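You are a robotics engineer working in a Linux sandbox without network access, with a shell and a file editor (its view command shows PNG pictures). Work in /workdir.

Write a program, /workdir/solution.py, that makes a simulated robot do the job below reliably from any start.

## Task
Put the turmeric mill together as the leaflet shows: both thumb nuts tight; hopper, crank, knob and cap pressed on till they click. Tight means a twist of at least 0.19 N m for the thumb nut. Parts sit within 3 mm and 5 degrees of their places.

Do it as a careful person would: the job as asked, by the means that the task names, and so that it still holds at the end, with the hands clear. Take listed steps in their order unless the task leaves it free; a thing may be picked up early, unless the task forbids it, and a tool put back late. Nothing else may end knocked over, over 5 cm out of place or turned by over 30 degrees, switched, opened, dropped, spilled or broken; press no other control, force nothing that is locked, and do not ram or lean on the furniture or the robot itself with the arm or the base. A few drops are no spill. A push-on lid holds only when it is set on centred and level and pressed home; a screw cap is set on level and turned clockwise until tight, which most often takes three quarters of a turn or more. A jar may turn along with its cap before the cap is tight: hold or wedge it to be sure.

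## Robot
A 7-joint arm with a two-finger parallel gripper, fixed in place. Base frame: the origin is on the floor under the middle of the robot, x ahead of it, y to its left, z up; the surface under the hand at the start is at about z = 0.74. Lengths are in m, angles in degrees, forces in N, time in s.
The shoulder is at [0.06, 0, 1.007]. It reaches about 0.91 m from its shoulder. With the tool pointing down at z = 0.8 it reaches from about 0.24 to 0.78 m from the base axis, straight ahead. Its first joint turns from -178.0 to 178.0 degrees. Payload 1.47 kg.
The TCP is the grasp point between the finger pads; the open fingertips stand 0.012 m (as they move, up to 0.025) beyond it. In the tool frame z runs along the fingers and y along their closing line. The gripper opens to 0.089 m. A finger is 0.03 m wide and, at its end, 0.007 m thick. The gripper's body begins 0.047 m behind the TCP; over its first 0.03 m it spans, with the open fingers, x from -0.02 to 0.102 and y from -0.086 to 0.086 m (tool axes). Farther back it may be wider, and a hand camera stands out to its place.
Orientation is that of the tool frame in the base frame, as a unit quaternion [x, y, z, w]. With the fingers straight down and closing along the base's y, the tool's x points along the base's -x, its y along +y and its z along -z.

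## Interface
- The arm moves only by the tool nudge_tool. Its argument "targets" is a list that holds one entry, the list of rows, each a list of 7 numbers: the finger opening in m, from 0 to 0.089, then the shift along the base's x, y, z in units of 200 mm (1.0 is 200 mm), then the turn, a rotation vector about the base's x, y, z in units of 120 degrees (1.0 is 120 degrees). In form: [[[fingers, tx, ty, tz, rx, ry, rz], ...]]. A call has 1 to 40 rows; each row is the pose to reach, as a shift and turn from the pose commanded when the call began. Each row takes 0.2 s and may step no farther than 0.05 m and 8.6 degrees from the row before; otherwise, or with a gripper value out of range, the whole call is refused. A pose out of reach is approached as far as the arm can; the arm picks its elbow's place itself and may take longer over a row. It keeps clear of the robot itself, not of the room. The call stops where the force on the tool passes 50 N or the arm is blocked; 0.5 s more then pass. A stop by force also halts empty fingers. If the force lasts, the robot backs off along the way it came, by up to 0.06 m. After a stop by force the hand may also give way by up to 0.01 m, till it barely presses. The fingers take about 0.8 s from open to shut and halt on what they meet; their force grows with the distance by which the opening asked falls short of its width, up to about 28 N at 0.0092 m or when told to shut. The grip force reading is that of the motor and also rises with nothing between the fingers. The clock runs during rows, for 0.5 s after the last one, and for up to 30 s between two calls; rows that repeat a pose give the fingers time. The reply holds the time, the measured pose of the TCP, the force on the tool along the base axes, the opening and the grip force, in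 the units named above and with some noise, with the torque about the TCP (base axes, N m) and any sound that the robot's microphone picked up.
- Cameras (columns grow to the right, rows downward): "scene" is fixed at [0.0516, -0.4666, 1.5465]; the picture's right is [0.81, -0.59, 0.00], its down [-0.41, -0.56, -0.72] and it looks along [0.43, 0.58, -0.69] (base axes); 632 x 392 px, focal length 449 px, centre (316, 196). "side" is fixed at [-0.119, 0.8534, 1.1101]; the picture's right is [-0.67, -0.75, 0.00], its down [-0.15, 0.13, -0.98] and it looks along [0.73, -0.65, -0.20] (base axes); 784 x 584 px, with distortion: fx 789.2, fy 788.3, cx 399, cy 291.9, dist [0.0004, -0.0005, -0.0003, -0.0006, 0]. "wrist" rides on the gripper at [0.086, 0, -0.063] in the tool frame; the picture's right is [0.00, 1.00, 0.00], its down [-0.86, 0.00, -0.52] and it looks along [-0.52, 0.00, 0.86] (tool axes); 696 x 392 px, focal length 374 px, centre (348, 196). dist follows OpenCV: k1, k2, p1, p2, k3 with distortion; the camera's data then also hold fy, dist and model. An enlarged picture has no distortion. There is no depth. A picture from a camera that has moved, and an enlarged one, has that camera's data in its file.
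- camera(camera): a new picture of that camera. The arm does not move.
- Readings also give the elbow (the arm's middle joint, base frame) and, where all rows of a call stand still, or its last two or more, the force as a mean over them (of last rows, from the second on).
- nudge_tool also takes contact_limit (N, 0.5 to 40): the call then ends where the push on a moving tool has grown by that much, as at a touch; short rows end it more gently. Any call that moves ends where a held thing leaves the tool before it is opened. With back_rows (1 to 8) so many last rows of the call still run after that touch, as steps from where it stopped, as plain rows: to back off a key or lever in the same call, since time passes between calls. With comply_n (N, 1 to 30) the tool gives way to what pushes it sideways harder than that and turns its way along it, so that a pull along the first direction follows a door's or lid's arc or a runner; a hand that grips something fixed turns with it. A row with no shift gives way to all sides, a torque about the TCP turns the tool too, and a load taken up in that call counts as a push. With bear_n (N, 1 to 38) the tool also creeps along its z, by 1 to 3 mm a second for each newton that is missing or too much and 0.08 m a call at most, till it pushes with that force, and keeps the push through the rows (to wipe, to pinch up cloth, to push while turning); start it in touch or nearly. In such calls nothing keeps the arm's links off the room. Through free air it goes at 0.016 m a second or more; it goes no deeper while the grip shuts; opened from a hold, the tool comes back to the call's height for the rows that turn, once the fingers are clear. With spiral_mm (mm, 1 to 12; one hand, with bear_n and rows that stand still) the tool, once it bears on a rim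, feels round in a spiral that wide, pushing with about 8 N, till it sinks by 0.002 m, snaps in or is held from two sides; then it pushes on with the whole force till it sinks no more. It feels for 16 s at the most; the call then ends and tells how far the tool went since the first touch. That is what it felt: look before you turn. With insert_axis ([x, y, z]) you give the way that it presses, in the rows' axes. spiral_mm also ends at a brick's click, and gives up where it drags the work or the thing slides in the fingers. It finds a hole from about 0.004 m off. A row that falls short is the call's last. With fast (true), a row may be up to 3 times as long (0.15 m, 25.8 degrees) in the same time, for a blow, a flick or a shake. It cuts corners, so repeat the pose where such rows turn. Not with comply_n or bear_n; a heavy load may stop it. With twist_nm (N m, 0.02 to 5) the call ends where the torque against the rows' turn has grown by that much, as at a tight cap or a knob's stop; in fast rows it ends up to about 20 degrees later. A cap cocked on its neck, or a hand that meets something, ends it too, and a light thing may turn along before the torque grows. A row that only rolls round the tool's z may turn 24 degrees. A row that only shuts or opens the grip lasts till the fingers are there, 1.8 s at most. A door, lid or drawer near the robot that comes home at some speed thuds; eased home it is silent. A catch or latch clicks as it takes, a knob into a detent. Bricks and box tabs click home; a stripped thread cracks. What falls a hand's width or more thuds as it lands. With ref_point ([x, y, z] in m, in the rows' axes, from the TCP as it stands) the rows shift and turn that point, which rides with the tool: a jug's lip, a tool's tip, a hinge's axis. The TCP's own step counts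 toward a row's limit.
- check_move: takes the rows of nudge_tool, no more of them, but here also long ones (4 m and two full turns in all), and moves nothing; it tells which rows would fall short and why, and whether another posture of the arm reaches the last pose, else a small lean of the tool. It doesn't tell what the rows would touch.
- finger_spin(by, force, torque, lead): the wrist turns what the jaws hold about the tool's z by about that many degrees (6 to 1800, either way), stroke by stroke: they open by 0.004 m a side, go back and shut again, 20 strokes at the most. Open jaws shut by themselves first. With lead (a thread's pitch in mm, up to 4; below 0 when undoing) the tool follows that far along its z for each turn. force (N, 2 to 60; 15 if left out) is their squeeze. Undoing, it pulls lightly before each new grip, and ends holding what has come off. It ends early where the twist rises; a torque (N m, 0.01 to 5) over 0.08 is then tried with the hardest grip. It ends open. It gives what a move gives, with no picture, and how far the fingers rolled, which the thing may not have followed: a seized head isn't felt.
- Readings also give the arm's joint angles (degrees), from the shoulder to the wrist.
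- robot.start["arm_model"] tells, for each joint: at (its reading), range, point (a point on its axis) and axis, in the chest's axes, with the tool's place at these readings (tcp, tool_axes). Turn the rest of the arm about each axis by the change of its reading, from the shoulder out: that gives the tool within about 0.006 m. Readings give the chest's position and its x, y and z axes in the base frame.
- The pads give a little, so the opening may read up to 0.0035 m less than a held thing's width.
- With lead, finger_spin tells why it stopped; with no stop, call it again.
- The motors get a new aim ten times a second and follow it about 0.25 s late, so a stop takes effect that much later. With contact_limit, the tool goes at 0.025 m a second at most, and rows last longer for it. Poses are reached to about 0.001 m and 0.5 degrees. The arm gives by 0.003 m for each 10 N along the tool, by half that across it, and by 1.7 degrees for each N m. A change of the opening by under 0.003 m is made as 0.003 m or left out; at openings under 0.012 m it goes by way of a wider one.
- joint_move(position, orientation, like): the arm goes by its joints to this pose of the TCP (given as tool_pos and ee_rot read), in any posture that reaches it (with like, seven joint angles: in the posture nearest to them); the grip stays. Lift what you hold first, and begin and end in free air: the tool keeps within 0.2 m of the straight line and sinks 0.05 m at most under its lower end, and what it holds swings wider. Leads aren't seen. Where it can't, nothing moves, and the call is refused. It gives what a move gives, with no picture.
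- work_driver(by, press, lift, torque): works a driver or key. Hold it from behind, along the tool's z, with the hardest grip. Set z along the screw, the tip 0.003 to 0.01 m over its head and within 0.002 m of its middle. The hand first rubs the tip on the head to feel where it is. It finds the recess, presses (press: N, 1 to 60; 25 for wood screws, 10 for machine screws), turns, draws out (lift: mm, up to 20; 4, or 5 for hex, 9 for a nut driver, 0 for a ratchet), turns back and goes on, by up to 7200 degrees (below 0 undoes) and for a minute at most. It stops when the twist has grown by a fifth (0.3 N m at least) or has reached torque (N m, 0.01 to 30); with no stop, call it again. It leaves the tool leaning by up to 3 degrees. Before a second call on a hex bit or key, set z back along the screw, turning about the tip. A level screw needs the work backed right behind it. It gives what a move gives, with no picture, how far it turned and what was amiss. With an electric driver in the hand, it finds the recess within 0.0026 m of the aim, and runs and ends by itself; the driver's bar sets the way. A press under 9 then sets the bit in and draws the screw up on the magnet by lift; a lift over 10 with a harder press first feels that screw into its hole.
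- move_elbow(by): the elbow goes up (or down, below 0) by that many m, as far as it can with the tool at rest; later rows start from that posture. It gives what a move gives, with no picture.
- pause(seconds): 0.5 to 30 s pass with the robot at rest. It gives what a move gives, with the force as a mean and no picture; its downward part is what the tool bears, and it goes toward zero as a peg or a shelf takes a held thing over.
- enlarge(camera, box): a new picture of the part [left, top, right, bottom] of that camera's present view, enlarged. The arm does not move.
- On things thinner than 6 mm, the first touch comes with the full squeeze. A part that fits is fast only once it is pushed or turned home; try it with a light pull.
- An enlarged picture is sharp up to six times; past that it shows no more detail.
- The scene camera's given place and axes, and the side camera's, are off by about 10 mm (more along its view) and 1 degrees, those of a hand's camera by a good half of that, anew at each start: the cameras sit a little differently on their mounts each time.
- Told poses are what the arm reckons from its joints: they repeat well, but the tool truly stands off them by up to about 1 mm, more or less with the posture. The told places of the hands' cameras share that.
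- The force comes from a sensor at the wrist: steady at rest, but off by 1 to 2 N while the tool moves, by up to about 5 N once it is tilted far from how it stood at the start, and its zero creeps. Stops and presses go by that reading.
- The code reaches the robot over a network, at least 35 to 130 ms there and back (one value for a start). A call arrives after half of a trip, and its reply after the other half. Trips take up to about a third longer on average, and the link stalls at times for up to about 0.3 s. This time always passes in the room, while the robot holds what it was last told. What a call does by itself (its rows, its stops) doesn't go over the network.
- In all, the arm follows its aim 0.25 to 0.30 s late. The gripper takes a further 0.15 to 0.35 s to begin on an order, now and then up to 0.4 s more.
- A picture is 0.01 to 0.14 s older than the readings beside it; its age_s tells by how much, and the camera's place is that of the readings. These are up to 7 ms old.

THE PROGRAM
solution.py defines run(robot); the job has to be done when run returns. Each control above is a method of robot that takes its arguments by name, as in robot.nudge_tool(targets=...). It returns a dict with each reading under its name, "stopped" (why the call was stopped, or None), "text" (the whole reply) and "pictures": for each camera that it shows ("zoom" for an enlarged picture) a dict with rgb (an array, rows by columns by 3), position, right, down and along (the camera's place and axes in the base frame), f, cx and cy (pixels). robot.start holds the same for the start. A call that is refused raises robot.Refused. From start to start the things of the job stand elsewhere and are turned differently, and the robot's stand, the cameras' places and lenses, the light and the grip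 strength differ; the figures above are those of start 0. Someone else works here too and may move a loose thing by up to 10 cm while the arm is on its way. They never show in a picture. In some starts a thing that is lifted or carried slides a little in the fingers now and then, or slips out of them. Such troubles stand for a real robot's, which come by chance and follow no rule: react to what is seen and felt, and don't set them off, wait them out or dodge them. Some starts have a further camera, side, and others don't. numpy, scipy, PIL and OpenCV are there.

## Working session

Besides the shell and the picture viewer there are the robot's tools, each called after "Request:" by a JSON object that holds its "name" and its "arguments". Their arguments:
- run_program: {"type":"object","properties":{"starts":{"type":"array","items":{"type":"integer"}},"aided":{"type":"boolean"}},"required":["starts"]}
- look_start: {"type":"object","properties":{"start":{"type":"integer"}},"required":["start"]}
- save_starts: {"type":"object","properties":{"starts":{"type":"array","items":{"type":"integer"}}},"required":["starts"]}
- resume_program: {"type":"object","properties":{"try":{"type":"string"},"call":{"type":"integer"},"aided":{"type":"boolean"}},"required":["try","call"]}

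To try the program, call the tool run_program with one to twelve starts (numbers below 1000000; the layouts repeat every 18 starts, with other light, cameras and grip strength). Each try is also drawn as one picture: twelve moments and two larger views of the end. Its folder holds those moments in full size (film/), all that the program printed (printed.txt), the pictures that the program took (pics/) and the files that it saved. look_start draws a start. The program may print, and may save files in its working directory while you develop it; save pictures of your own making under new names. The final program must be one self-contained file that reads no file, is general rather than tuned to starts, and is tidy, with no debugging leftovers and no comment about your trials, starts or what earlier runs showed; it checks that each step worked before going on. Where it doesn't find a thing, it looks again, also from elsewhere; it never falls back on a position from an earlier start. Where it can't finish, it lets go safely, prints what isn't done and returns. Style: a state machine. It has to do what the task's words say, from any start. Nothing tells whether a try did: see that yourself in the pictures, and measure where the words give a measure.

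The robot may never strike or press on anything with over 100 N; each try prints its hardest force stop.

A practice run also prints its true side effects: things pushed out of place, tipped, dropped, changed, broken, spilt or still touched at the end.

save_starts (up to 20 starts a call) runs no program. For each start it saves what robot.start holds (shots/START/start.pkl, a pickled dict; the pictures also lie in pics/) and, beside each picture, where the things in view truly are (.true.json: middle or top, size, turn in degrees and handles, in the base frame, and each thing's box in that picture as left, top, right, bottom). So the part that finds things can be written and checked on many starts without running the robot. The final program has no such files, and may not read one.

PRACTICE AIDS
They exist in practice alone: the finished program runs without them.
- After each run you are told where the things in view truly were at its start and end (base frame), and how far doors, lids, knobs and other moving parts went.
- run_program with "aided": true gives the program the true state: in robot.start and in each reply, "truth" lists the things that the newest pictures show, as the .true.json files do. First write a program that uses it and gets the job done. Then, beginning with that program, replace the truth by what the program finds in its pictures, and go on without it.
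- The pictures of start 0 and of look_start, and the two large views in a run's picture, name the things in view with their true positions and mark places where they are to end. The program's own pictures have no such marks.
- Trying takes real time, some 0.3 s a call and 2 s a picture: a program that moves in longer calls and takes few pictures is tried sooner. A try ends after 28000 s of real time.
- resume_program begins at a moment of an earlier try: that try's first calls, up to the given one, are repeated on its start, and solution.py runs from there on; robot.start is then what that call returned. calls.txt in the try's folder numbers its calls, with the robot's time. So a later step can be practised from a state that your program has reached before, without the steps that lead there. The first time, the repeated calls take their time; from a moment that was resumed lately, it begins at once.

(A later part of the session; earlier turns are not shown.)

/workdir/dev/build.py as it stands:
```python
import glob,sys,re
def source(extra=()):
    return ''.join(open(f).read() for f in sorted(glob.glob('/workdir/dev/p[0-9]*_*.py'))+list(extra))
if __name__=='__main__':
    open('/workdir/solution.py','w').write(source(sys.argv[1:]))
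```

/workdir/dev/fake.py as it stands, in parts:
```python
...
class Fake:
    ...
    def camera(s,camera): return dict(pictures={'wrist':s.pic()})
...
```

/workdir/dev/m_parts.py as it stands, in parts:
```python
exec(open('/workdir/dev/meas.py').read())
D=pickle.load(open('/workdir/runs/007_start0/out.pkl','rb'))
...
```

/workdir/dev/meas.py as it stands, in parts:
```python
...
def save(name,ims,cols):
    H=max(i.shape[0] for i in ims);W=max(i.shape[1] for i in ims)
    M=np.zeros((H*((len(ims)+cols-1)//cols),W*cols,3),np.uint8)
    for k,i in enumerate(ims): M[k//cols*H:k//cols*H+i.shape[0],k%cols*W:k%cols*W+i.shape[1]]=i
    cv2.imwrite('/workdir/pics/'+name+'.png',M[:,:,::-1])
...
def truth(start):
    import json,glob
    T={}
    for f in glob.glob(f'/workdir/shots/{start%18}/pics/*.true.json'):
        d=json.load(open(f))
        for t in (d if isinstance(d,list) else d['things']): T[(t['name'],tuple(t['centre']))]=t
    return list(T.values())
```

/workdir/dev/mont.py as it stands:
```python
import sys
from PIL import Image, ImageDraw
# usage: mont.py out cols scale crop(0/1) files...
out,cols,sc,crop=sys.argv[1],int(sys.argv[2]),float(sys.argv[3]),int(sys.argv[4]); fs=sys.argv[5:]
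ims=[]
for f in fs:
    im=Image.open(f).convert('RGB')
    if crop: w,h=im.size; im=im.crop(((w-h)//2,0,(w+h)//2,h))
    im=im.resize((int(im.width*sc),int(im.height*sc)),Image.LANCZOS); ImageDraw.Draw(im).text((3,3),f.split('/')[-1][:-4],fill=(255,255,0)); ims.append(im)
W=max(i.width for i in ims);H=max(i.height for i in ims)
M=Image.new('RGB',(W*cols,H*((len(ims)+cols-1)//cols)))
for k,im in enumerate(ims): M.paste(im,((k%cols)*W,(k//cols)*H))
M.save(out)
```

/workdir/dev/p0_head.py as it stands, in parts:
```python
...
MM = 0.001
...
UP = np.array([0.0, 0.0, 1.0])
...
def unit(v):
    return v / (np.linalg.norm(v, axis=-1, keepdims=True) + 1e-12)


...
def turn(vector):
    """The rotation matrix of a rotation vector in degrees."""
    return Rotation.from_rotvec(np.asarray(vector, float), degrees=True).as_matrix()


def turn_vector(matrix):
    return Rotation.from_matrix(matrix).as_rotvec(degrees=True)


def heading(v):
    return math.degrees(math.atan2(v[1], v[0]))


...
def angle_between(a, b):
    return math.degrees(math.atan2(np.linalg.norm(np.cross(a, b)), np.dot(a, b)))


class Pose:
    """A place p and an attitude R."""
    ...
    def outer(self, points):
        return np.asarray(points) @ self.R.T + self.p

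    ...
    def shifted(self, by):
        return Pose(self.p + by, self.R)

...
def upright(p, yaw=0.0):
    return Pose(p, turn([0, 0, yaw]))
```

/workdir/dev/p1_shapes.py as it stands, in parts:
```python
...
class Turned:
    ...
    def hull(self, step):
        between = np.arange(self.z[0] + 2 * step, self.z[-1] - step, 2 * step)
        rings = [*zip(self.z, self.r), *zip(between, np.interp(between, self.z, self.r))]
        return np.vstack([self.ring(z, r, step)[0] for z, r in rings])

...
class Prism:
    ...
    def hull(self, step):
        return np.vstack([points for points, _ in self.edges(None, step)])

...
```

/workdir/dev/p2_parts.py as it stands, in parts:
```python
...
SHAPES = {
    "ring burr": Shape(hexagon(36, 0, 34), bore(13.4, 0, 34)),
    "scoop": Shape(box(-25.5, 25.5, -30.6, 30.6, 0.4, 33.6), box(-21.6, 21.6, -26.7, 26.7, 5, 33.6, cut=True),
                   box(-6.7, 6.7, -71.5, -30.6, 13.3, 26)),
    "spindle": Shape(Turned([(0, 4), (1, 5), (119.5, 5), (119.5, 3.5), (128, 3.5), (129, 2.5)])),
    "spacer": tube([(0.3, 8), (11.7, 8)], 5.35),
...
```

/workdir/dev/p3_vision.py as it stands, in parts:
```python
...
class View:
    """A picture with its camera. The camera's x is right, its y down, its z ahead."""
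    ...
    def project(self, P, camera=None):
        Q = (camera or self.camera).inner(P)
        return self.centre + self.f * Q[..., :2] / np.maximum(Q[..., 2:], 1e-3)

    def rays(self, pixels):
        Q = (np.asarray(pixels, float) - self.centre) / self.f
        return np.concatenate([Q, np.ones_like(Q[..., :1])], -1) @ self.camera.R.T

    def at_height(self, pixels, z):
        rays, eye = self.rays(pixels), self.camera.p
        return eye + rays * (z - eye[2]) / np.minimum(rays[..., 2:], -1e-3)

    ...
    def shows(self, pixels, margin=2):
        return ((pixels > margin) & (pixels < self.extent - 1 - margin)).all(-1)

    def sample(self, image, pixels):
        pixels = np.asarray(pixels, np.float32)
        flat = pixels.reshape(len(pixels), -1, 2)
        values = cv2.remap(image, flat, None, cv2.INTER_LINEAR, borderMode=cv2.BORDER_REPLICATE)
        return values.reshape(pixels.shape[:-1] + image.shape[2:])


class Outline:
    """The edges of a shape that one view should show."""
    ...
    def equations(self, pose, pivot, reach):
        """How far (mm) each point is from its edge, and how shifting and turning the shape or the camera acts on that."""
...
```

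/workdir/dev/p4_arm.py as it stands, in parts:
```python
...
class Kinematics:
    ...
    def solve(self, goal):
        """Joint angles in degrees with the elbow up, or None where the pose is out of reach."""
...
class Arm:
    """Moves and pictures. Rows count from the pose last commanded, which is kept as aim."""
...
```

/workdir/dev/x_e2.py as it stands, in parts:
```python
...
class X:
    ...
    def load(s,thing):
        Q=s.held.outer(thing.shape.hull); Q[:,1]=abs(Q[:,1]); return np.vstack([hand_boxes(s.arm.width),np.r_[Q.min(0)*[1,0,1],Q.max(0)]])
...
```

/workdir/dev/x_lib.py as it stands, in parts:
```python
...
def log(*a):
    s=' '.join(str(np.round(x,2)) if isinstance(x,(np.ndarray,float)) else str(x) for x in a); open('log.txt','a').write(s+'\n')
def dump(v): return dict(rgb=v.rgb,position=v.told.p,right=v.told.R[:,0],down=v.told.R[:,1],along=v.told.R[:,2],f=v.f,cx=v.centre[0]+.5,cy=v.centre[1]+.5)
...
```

```bash
cd /workdir && d=runs/015_start0; grep -A8 "^bridge" $d/log.txt | cut -c1-200; grep -A6 "^knob" $d/log.txt | cut -c1-200; python3 dev/mont.py pics/m1.png 4 0.6 0 $d/s0*scoop_h*.jpg $d/s*scoop_after.jpg $d/s*bridge_h*.jpg $d/s*hopper_pressed.jpg $d/s*crank_pressed.jpg $d/s*cap_mate.jpg $(ls $d/s*knob_h*.jpg | head -2) $(ls $d/s*nut_stuck.jpg | head -2) $d/s*auger_after.jpg  $d/s*spacer_mate.jpg
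```

```text
bridge grip 0 0 0 room 8.98
  found [ 0.45 -0.98 -0.14] [ 0.    0.   -0.21] 0.64
   down t 219.8 [ 187.1 -230.7    3.4] F [-0.4  0.3  0.2] w 41.6 0.0 | None  
   shut t 221.4 [ 187.1 -230.9   -0.1] F [-1.3  0.6  1.8] w 25.9 28.0 | None  
   lifted t 222.6 [ 187.3 -231.1   39.3] F [-0.3 -0.1 -0.4] w 13.6 0.0 | stopped in row 3: the held thing left the tool; the commanded pose is now the measured one  
  inhand [0.32 0.03 0.05] [-0.07 -0.01 -0.06] 0.14
   hover t 230.4 [ -0.2  -0.7 198.6] F [-0.6  0.1  0.1] w 13.6 0.0 | None  
  inhand [-0.1  -0.04  0.  ] [ 0.05  0.06 -0.36] 0.29
  mill [-0.23 -0.05  0.45] -90.0 0.73
knob grip 360.0 -35 90 room 9.3
  found [-0.5  -2.28  0.02] [-0.   -0.    0.65] 0.18
   down t 825.9 [102.2 -65.8  16.9] F [-0.3 -0.3  0.1] w 42.4 0.0 | None  
   shut t 827.5 [ 88.5 -64.8  13. ] F [-0.4 -0.1  0.4] w 24.8 25.4 | None  
   lifted t 828.8 [ 89.1 -64.7  53.3] F [-0.4  0.3 -0.3] w 24.8 24.9 | None  
  inhand [-0.28 -0.57 -0.12] [ 0.53  0.18 -0.36] 0.27
SETBACK the arm was stopped on its way (stopped in row 7: the held thing left the tool; the commanded pose is now the measured one)
--
knob grip 360.0 -35 90 room 9.3
  found [-0.96  0.18  0.01] [-0.    0.   -3.37] 0.12
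   down t 846.7 [  48.6 -101.1   44.6] F [-0.3  0.5  0.1] w 41.9 0.1 | stopped in row 2: the force on the tool changed by as much as was asked; the commanded pose now lies on the row's line, as far al
   shut t 848.3 [ 49.9 -87.9  13. ] F [-0.2  0.6  0.9] w 14.1 0.0 | None  
   lifted t 849.5 [ 49.5 -88.2  53.4] F [ 0.1  0.4 -0.3] w 14.1 0.1 | None  
  inhand [ 0.28 -0.22  0.37] [ 0.24 -0.79 -0.15] 0.18
   hover t 859.2 [ 66.4  -0.1 202. ] F [-0.3  0.1 -0.2] w 14.1 0.1 | None  
```

View /workdir/pics/m1.png

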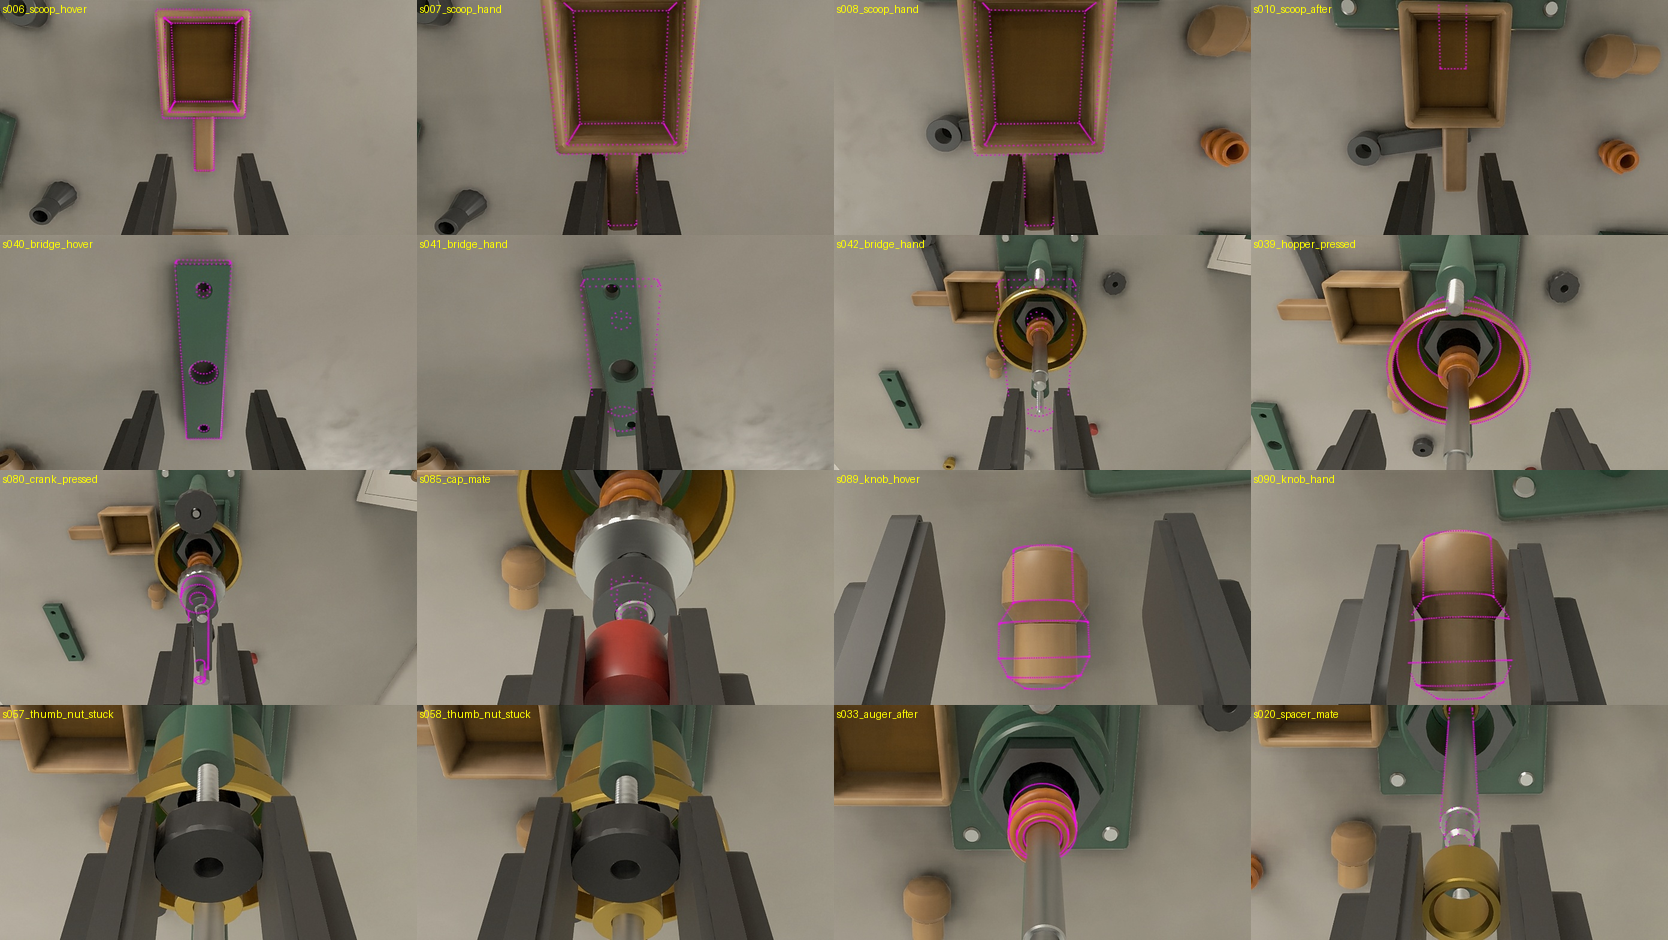

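```bash
cd /workdir
python3 - <<'E'
exec(open('/workdir/dev/meas.py').read())
ims=[]
for s in (0,1,2,3,4,6,7,9,12,15):
    D=pickle.load(open(f'runs/010_start{s}/survey.pkl','rb'))
    im=D[1]['rgb'].copy(); cv2.putText(im,str(s),(5,25),0,.9,(255,0,0),2); ims.append(cv2.resize(im,None,fx=.72,fy=.72,interpolation=cv2.INTER_AREA))
save('m1',ims,3)
E
```

```text
(no output)
```

View /workdir/pics/m1.png

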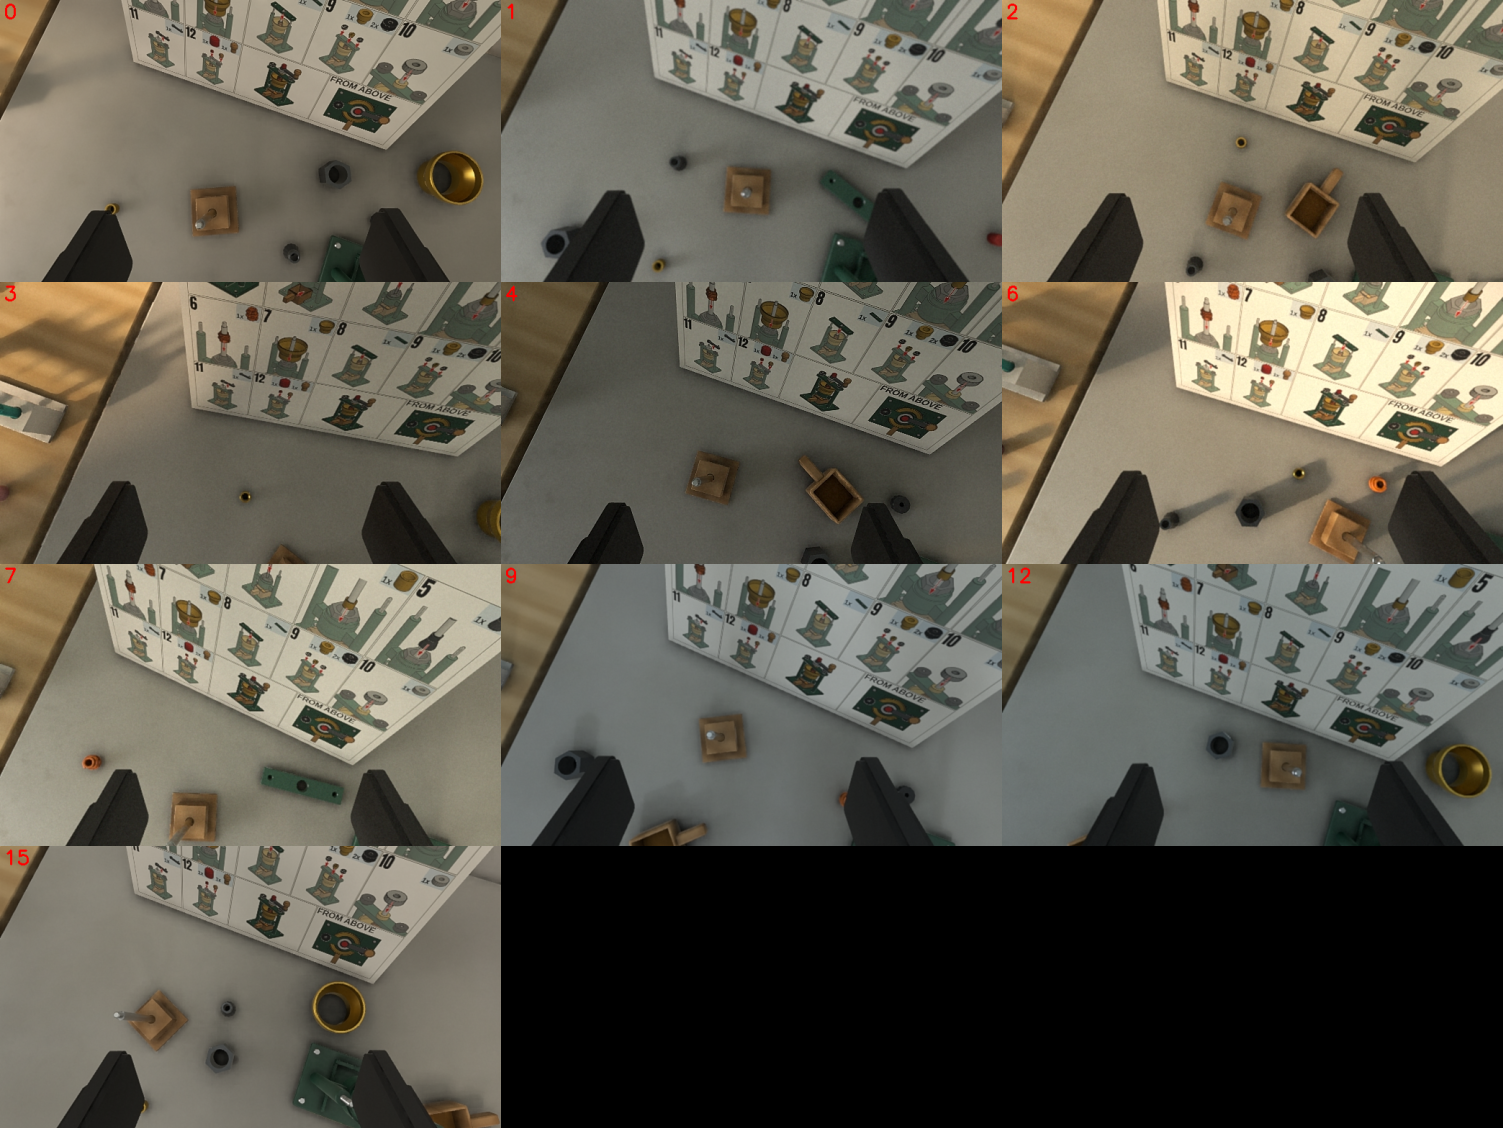

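```bash
cd /workdir && cat >> dev/meas.py <<'E'
NAMES={'catch scoop':'scoop','six-sided ring burr':'ring burr','mill spindle':'spindle','brass spacer':'spacer','cone burr':'cone burr','feed auger':'auger','bearing bridge':'bridge','flanged bush':'bush','fineness ring':'fineness ring','brass hopper':'hopper','thumb nut':'thumb nut','mill crank':'crank','crank knob':'knob','red spindle cap':'cap'}
def true_pose(t):
    n=NAMES[t['name']]; x,y,z=t['centre']; w=t['yaw']; p=upright([x,y,0.7405],w)
    if n=='scoop': p=p@Pose([0,.02,0])
    if n=='crank': p=p@Pose([-.0315,0,0])
    if n=='spindle': p=p.shifted([0,0,.004])
    if n=='knob': p=Pose([x,y,.7535],turn([0,0,w])@turn([0,-90,0]))@Pose([0,0,-.019])
    return n,p
def true_things(s): return [true_pose(t) for t in truth(s) if t['name'] in NAMES]
SURVEYS=(0,1,2,3,4,6,7,9,12,15)
def survey(s,m=None):
    m=m or Pose(); return [View(d,m) for d in pickle.load(open(f'/workdir/runs/010_start{s}/survey.pkl','rb'))],m
E
cat > /tmp/t3.py <<'E'
exec(open('/workdir/dev/meas.py').read())
# calibrate survey mounts against the true part places (offline only)
from scipy.optimize import minimize
out={}
for s in SURVEYS:
    V,m=survey(s); T=[(n,p) for n,p in true_things(s) if n not in('spindle',)]
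    def eq(reach):
        R=[]
        for v in V:
            for n,p in T:
                u=v.project(p.p)
                if not v.shows(u,20) or (u[1]>250 and abs(u[0]-348)>130): continue
                o=Outline(v,SHAPES[n],p,count=20)
                if len(o.P)>5: R.append(o.equations(p,p.p,reach))
        return [np.concatenate(c) for c in zip(*R)]
    # coarse: image shift by support
    G=[np.hypot(*[np.linalg.norm(cv2.Sobel(v.tones,-1,*d),axis=2) for d in((1,0),(0,1))]) for v in V]
    G=[cv2.GaussianBlur(np.minimum(g,.8),(0,0),1) for g in G]
    O=[(v,g,np.vstack([p.outer(Outline(v,SHAPES[n],p,count=14).P) for n,p in T])) for v,g in zip(V,G)]
    best=None
    for dz in (-10,0,10):
      for a in np.arange(-1.8,1.9,.2):
        for b in np.arange(-1.8,1.9,.2):
            m.p=np.array([0,0,dz*MM]);m.R=turn([a,b,0]); sc=sum(v.sample(g,v.project(P)).sum() for v,g,P in O if len(P))
            if best is None or sc>best[0]: best=(sc,m.p,m.R)
    m.p,m.R=best[1:]
    for reach in (5,4,3,2,2,2):
        J,miss,w0,sc=eq(reach); J=J[:,6:]; x=np.zeros(6)
        for _ in range(5):
            w=w0/(1+((J@x-miss)/sc)**2)**2; x=np.linalg.solve(J.T@(w[:,None]*J)+np.eye(6)*.05,J.T@(w*miss))
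        m.p,m.R=m.outer(x[:3]*MM),m.R@turn(x[3:])
    print(s,(m.p/MM).round(1),turn_vector(m.R).round(2),np.median(abs(J@x-miss)).round(2),[np.median(v.rgb[100:250,200:500].reshape(-1,3),0) for v in V[3:5]]); out[s]=(m.p,m.R)
pickle.dump(out,open('/workdir/dev/mounts.pkl','wb'))
E
python3 /tmp/t3.py; python3 -c "import cv2;print(cv2.__version__)"; python3 -c "import matplotlib" 
```

```text
0 [ 0.2 -2.2  9.8] [-0.95  0.62  0.28] 0.53 [array([121., 115., 100.]), array([127., 120., 104.])]
1 [0.6 5.6 3.9] [-0.14  0.1   0.38] 0.84 [array([111., 110., 101.]), array([111., 110., 100.])]
2 [ 1.   2.9 -3.5] [ 0.05  0.53 -0.17] 0.6 [array([153., 141., 118.]), array([151., 139., 117.])]
3 [-2.4  2.   2.1] [ 0.04  0.46 -0.12] 0.6 [array([107., 103.,  90.]), array([127., 123., 109.])]
4 [ 1.1 -9.2 -2.3] [-0.01 -0.17 -0.16] 0.53 [array([106., 100.,  87.]), array([164., 151., 128.])]
6 [-8.4  7.5  8.6] [ 0.41 -0.21 -0.05] 0.71 [array([100.,  99.,  89.]), array([108., 108.,  97.])]
7 [ 0.1 -2.6 -4.7] [-0.22  0.28 -0.13] 0.54 [array([138., 133., 115.]), array([134., 129., 111.])]
9 [ 7.7  5.3 -1.2] [-0.28 -0.44 -0.2 ] 0.72 [array([121., 126., 124.]), array([127., 132., 130.])]
12 [-6.5  0.6 -4.6] [0.39 0.43 0.39] 0.58 [array([104., 110., 106.]), array([114., 120., 116.])]
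15 [ 2.5 -2.2 -2.5] [ 0.49 -0.47  0.33] 0.53 [array([138., 133., 120.]), array([143., 138., 125.])]
4.12.0Traceback (most recent call last):
  File "<string>", line 1, in <module>
    import matplotlib
ModuleNotFoundError: No module named 'matplotlib'
```

```bash
cd /workdir && cat >> dev/meas.py <<'E'
def csurvey(s):
    p,R=pickle.load(open('/workdir/dev/mounts.pkl','rb'))[s]; return survey(s,Pose(p,R))[0]
E
cat > /tmp/t4.py <<'E'
exec(open('/workdir/dev/meas.py').read())
from collections import defaultdict
S=defaultdict(list)
for s in SURVEYS:
    V=csurvey(s); T=true_things(s)
    Lg=[cv2.GaussianBlur(np.log(v.rgb.astype(np.float32)+8),(0,0),.8) for v in V]
    tab=np.median(np.vstack([l[60:260:4,150:550:4].reshape(-1,3) for l in (Lg[0],Lg[3],Lg[4],Lg[5])]),0)
    for v,l in zip(V,Lg):
        d=l-tab; F=np.dstack([d.mean(2),d[...,0]-d[...,1],d[...,2]-d[...,1]])
        for n,p in T:
            u=v.project(p.outer(SHAPES[n].hull))
            if not v.shows(u,3).all() or (u[:,1].max()>250 and abs(u[:,0]-348).max()>130): continue
            m=np.zeros(l.shape[:2],np.uint8)
            for pc in SHAPES[n].pieces:
                if not pc.cut: cv2.fillConvexPoly(m,cv2.convexHull(v.project(p.outer(pc.hull(.003))).round().astype(np.int32)),1)
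            e=cv2.erode(m,np.ones((3,3))); 
            if e.sum()<5: continue
            S[n].append(np.percentile(F[e>0],[20,50,80],axis=0))
            r=cv2.dilate(m,np.ones((13,13)))-cv2.dilate(m,np.ones((7,7))); S['around'].append(np.percentile(F[r>0],[10,50,90],axis=0))
for n,a in S.items():
    a=np.array(a); f=lambda x:'%5.2f %5.2f %5.2f'%tuple(np.percentile(x,[3,50,97]))
    print('%-14s'%n,len(a),'| L',f(a[:,1,0]),'lo',f(a[:,0,0]),'| a',f(a[:,1,1]),'| b',f(a[:,1,2]))
a=np.array(S['around']); print(np.percentile(a[:,0],[1,5,50],axis=0).round(2),np.percentile(a[:,2],[50,95,99],axis=0).round(2))
E
python3 /tmp/t4.py
```

```text
scoop          10 | L -1.26 -0.90 -0.68 lo -1.56 -1.37 -1.22 | a  0.23  0.29  0.34 | b -0.60 -0.44 -0.33
around         245 | L -0.44 -0.17  0.17 lo -0.69 -0.32 -0.15 | a -0.02  0.00  0.22 | b -0.28 -0.00  0.02
spindle        16 | L -0.67 -0.42 -0.13 lo -0.80 -0.58 -0.24 | a  0.02  0.10  0.15 | b -0.17 -0.10 -0.01
spacer         18 | L -0.99 -0.75 -0.57 lo -1.95 -1.30 -1.08 | a  0.14  0.17  0.21 | b -0.76 -0.59 -0.45
cone burr      17 | L -1.21 -1.00 -0.81 lo -1.47 -1.28 -1.09 | a -0.04 -0.03  0.02 | b -0.02  0.03  0.04
thumb nut      37 | L -1.16 -0.95 -0.83 lo -1.45 -1.06 -0.90 | a -0.07 -0.02  0.01 | b  0.03  0.04  0.06
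ring burr      21 | L -1.18 -0.91 -0.69 lo -1.97 -1.56 -1.29 | a -0.09 -0.03  0.01 | b  0.00  0.03  0.06
hopper         14 | L -1.28 -1.10 -0.90 lo -1.45 -1.26 -1.11 | a  0.16  0.18  0.23 | b -0.76 -0.65 -0.56
cap            20 | L -0.79 -0.62 -0.42 lo -1.06 -0.77 -0.50 | a  0.79  0.87  1.07 | b -0.10 -0.04 -0.02
bush           13 | L -0.49 -0.33 -0.11 lo -0.87 -0.69 -0.54 | a  0.15  0.17  0.20 | b -0.76 -0.71 -0.67
fineness ring  17 | L -0.16  0.06  0.37 lo -0.45 -0.16  0.11 | a -0.09 -0.04 -0.03 | b  0.03  0.04  0.06
knob           16 | L -0.48 -0.32 -0.06 lo -0.71 -0.50 -0.36 | a  0.22  0.24  0.25 | b -0.34 -0.31 -0.29
auger          17 | L -0.84 -0.65 -0.32 lo -1.38 -1.11 -0.71 | a  0.50  0.55  0.65 | b -0.86 -0.56 -0.40
crank          16 | L -0.83 -0.73 -0.59 lo -1.05 -0.91 -0.70 | a -0.07 -0.04 -0.03 | b  0.05  0.06  0.07
bridge         13 | L -0.85 -0.69 -0.58 lo -0.91 -0.71 -0.62 | a -0.40 -0.35 -0.32 | b -0.11 -0.10 -0.09
[[-0.82 -0.08 -0.34]
 [-0.65 -0.05 -0.31]
 [-0.32 -0.01 -0.01]] [[-0.07  0.01  0.01]
 [ 0.22  0.23  0.03]
 [ 0.31  0.25  0.05]]
```

```bash
cd /workdir && python3 - <<'E'
exec(open('/workdir/dev/meas.py').read())
ims=[]
for s in (0,1,2,3,4,6,7,9,12,15):
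    D=pickle.load(open(f'runs/010_start{s}/survey.pkl','rb'))
    im=D[4]['rgb'].copy(); cv2.putText(im,str(s),(5,25),0,.9,(255,0,0),2); ims.append(cv2.resize(im,None,fx=.72,fy=.72,interpolation=cv2.INTER_AREA))
for s in (3,4):
    im=pickle.load(open(f'runs/010_start{s}/survey.pkl','rb'))[3]['rgb'].copy(); cv2.putText(im,str(s)+' far',(5,25),0,.9,(255,0,0),2); ims.append(cv2.resize(im,None,fx=.72,fy=.72,interpolation=cv2.INTER_AREA))
save('m1',ims,3)
for s in range(18):
    T=truth(s); print(s,[(t['name'],t['centre'][:2]) for t in sorted(T,key=lambda t:t['centre'][1])[:1]],[(t['name'],t['centre'],t['size']) for t in T if t['name'] not in NAMES and 'holder' not in t['name']],max(t['centre'][1] for t in T))
E
```

```text
0 [('flanged bush', [0.431, -0.23])] [] 0.512
1 [('thumb nut', [0.763, -0.263])] [] 0.56
2 [('fineness ring', [0.67, -0.352])] [] 0.371
3 [('thumb nut', [0.551, -0.357])] [] 0.327
4 [('thumb nut', [0.639, -0.339])] [] 0.39
5 [('brass hopper', [0.767, -0.393])] [] 0.32
6 [('fineness ring', [0.683, -0.437])] [] 0.432
7 [('mill crank', [0.437, -0.333])] [] 0.554
8 [('bearing bridge', [0.353, -0.281])] [] 0.475
9 [('lemon scent wick', [0.538, -0.45])] [('lemon scent wick', [0.538, -0.45, 0.758], [0.025, 0.025, 0.036])] 0.568
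10 [('brass hopper', [0.64, -0.446])] [] 0.329
11 [('fineness ring', [0.543, -0.367])] [] 0.465
12 [('mill crank', [0.674, -0.174])] [] 0.484
13 [('crank knob', [0.622, -0.426])] [] 0.397
14 [('bearing bridge', [0.721, -0.313])] [] 0.439
15 [('thumb nut', [0.516, -0.244])] [] 0.481
16 [('mill crank', [0.724, -0.463])] [] 0.308
17 [('flanged bush', [0.646, -0.374])] [] 0.327
```

View /workdir/pics/m1.png

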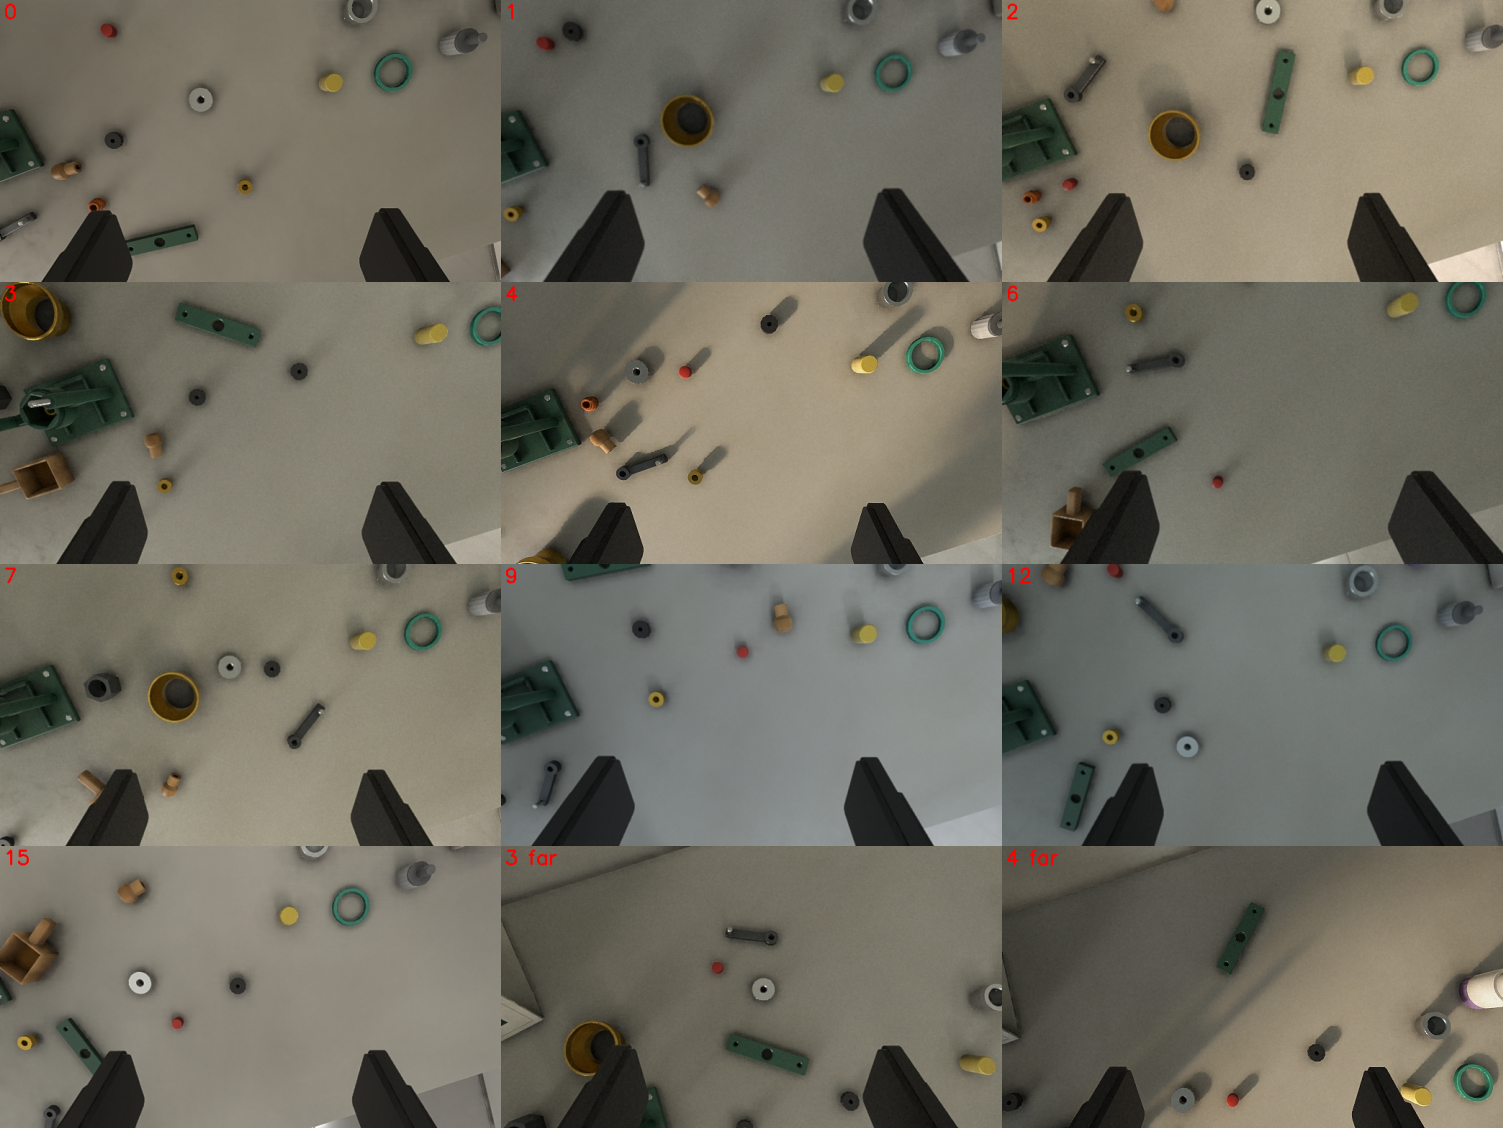

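```bash
cd /workdir && cat > /tmp/t5.py <<'E'
exec(open('/workdir/dev/meas.py').read())
# leaflet geometry: rectify guesses
for s,k in ((0,1),(12,1)):
    V=csurvey(s); cv2.imwrite(f'/workdir/pics/lf{s}.png',cv2.resize(V[k].rgb[:,:,::-1],None,fx=2,fy=2,interpolation=cv2.INTER_CUBIC))
D=pickle.load(open('/workdir/runs/005_start0/out.pkl','rb')); print(type(D),len(D)); 
L=D if isinstance(D,list) else sum([v if isinstance(v,list) else [v] for v in D.values()],[])
print([type(x) for x in L][:3], L[0].keys() if isinstance(L[0],dict) else None)
E
python3 /tmp/t5.py; ls runs/005_start0/pics | grep png | tr '\n' ' '; python3 dev/mont.py pics/m1.png 5 0.4 0 runs/005_start0/pics/*.png
```

```text
<class 'dict'> 42
[<class 'dict'>, <class 'dict'>, <class 'dict'>] dict_keys(['position', 'right', 'down', 'along', 'f', 'cx', 'cy', 'age_s', 'rgb'])
000_scene.png 000_side.png 000_wrist.png 002_zoom.png 003_zoom.png 004_zoom.png 005_zoom.png 006_zoom.png 007_zoom.png 008_zoom.png 009_zoom.png 012_wrist.png 014_zoom.png 017_zoom.png 019_zoom.png 022_zoom.png 024_zoom.png 027_zoom.png 029_zoom.png 031_zoom.png 034_zoom.png 036_zoom.png 039_zoom.png 041_zoom.png 044_zoom.png 046_zoom.png 048_zoom.png 051_zoom.png 054_zoom.png 056_zoom.png 059_zoom.png 061_zoom.png 063_zoom.png 066_zoom.png 068_zoom.png 070_zoom.png 073_zoom.png 075_zoom.png 077_zoom.png 080_zoom.png 082_zoom.png 084_zoom.png 087_zoom.png 088_zoom.png 090_zoom.png 091_zoom.png 094_zoom.png 095_zoom.png 097_zoom.png 098_zoom.png 101_zoom.png 102_zoom.png 104_zoom.png 105_zoom.png 
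```

View /workdir/pics/lf0.png

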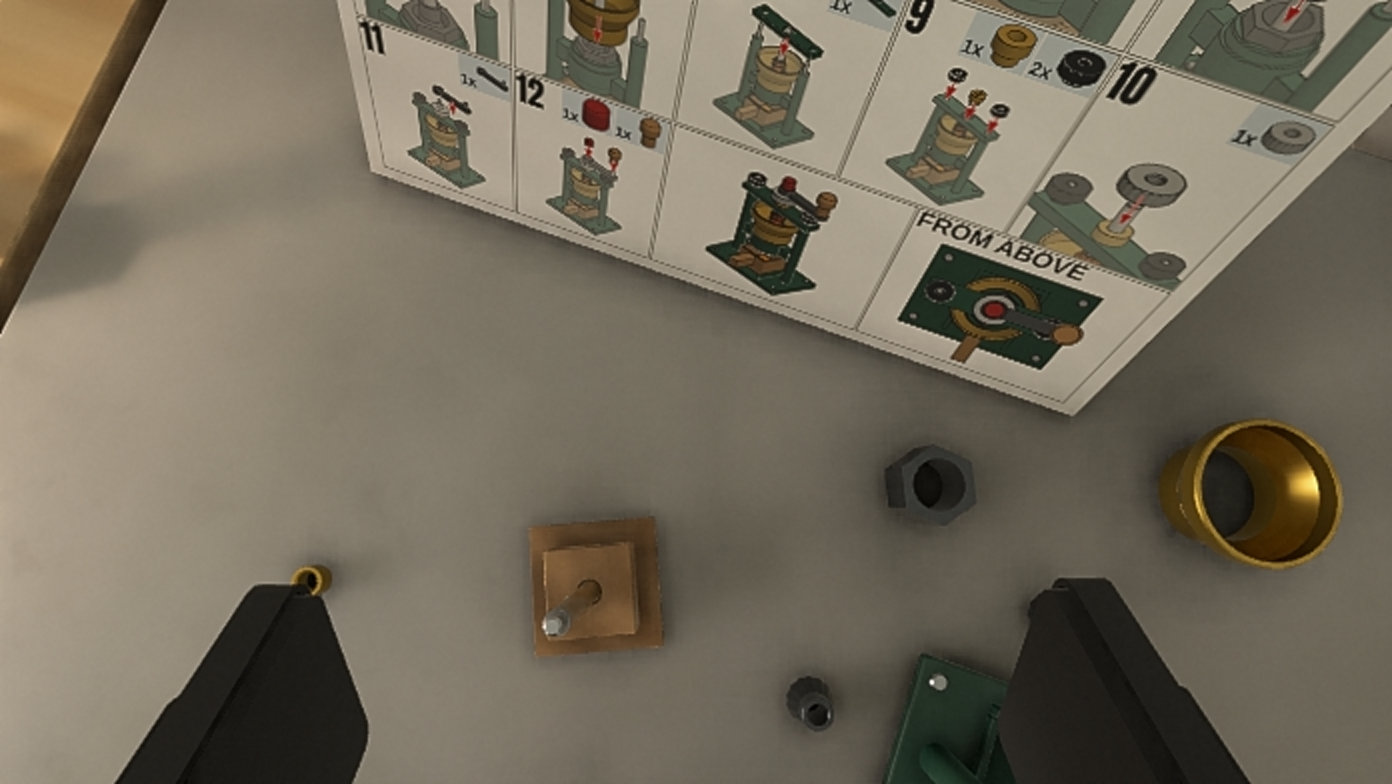

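View /workdir/start0/pics/000_side.png

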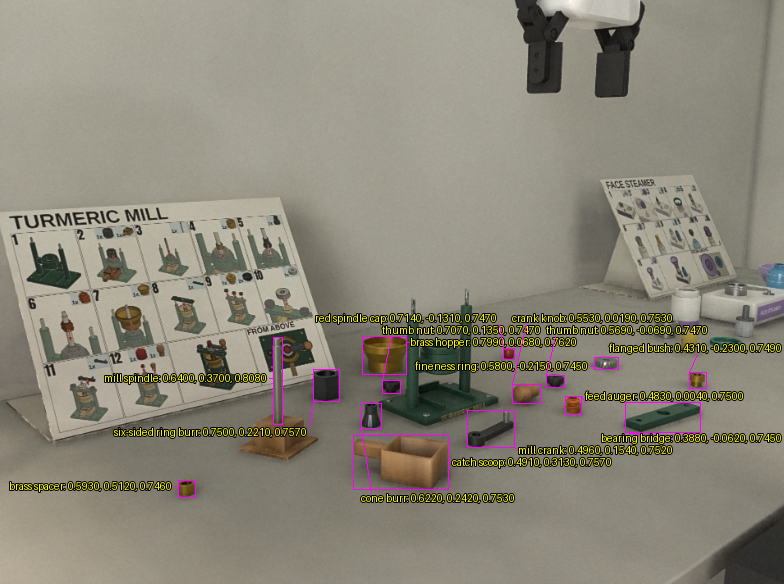

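```bash
cd /workdir && cat > /tmp/t5.py <<'E'
exec(open('/workdir/dev/meas.py').read())
v=csurvey(0)[1]
px=lambda x,y:np.array([x,y])/2-.25
A=v.at_height(px(370,171),.743);B=v.at_height(px(1073,415),.743); ex=unit(B-A); print(A,B,np.linalg.norm(B-A),heading(ex))
def onplane(u,p,n): d=v.rays(u); return v.camera.p+d*np.dot(p-v.camera.p,n)/np.dot(d,n)
for P,u in((A,px(338,0)),(B,px(1392,100))):
    d=unit(onplane(u,P,ex)-P); print(d,angle_between(d,UP))
ey=np.cross(UP,ex); lean=25
for lean in (20,25,30):
  up=math.cos(math.radians(lean))*UP+math.sin(math.radians(lean))*ey; n=np.cross(ex,up); M=(A+B)/2
  loc=lambda u:np.round([np.dot(onplane(u,M,n)-M,ex)/MM,np.dot(onplane(u,M,n)-M,up)/MM],1)
  print(lean,[loc(px(*u)) for u in [(338,0),(1392,100),(384,166),(1064,402),(360,22),(1170,293),(1335,125),(515,210),(650,258),(857,329),(940,243),(1103,298),(1043,369),(898,320)]])
st=pickle.load(open('shots/0/start.pkl','rb')); v=View(st['pictures']['scene'],Pose())
print([loc(np.array(u)) for u in [(349,18),(460,68),(311,104)]])
E
python3 /tmp/t5.py
```

```text
[0.81547561 0.57432776 0.743     ] [0.81513612 0.15120952 0.743     ] 0.4231183727829068 -90.04597129309194
[ 5.20190804e-01 -4.17375403e-04  8.54049971e-01] 31.345062344444447
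[ 5.06319620e-01 -4.06245850e-04  8.62345799e-01] 30.419001779069614
20 [array([-194.5,  114.2]), array([188.3, 211.7]), array([-200.4,    9. ]), array([201.3,   8.7]), array([-186.4,  106.1]), array([190.9, 108.1]), array([181.8, 198.9]), array([-120.7,   10.3]), array([-39.9,   9.2]), array([81.6,  9.8]), array([94. , 92.2]), array([170.7,  92.5]), array([177.4,  30.1]), array([98. , 29.2])]
25 [array([-202.7,  105.9]), array([199.9, 202.7]), array([-201.1,    8.1]), array([201.7,   7.8]), array([-193.7,   98.1]), array([196.7, 100.1]), array([192.2, 189.6]), array([-121.1,    9.2]), array([-40.1,   8.2]), array([81.8,  8.8]), array([96.1, 84.9]), array([175.1,  85.2]), array([178.8,  27.1]), array([98.7, 26.4])]
30 [array([-209.8,   99.4]), array([210.7, 195.9]), array([-201.6,    7.4]), array([202.1,   7.1]), array([-200. ,   91.9]), array([201.8,  93.8]), array([201.9, 182.5]), array([-121.5,    8.4]), array([-40.2,   7.5]), array([82.,  8.]), array([97.9, 79.2]), array([178.9,  79.5]), array([180.1,  24.9]), array([99.3, 24.2])]
[array([-227.9,  277.7]), array([203.9, 292.8]), array([-228.5,  -15.8])]
```

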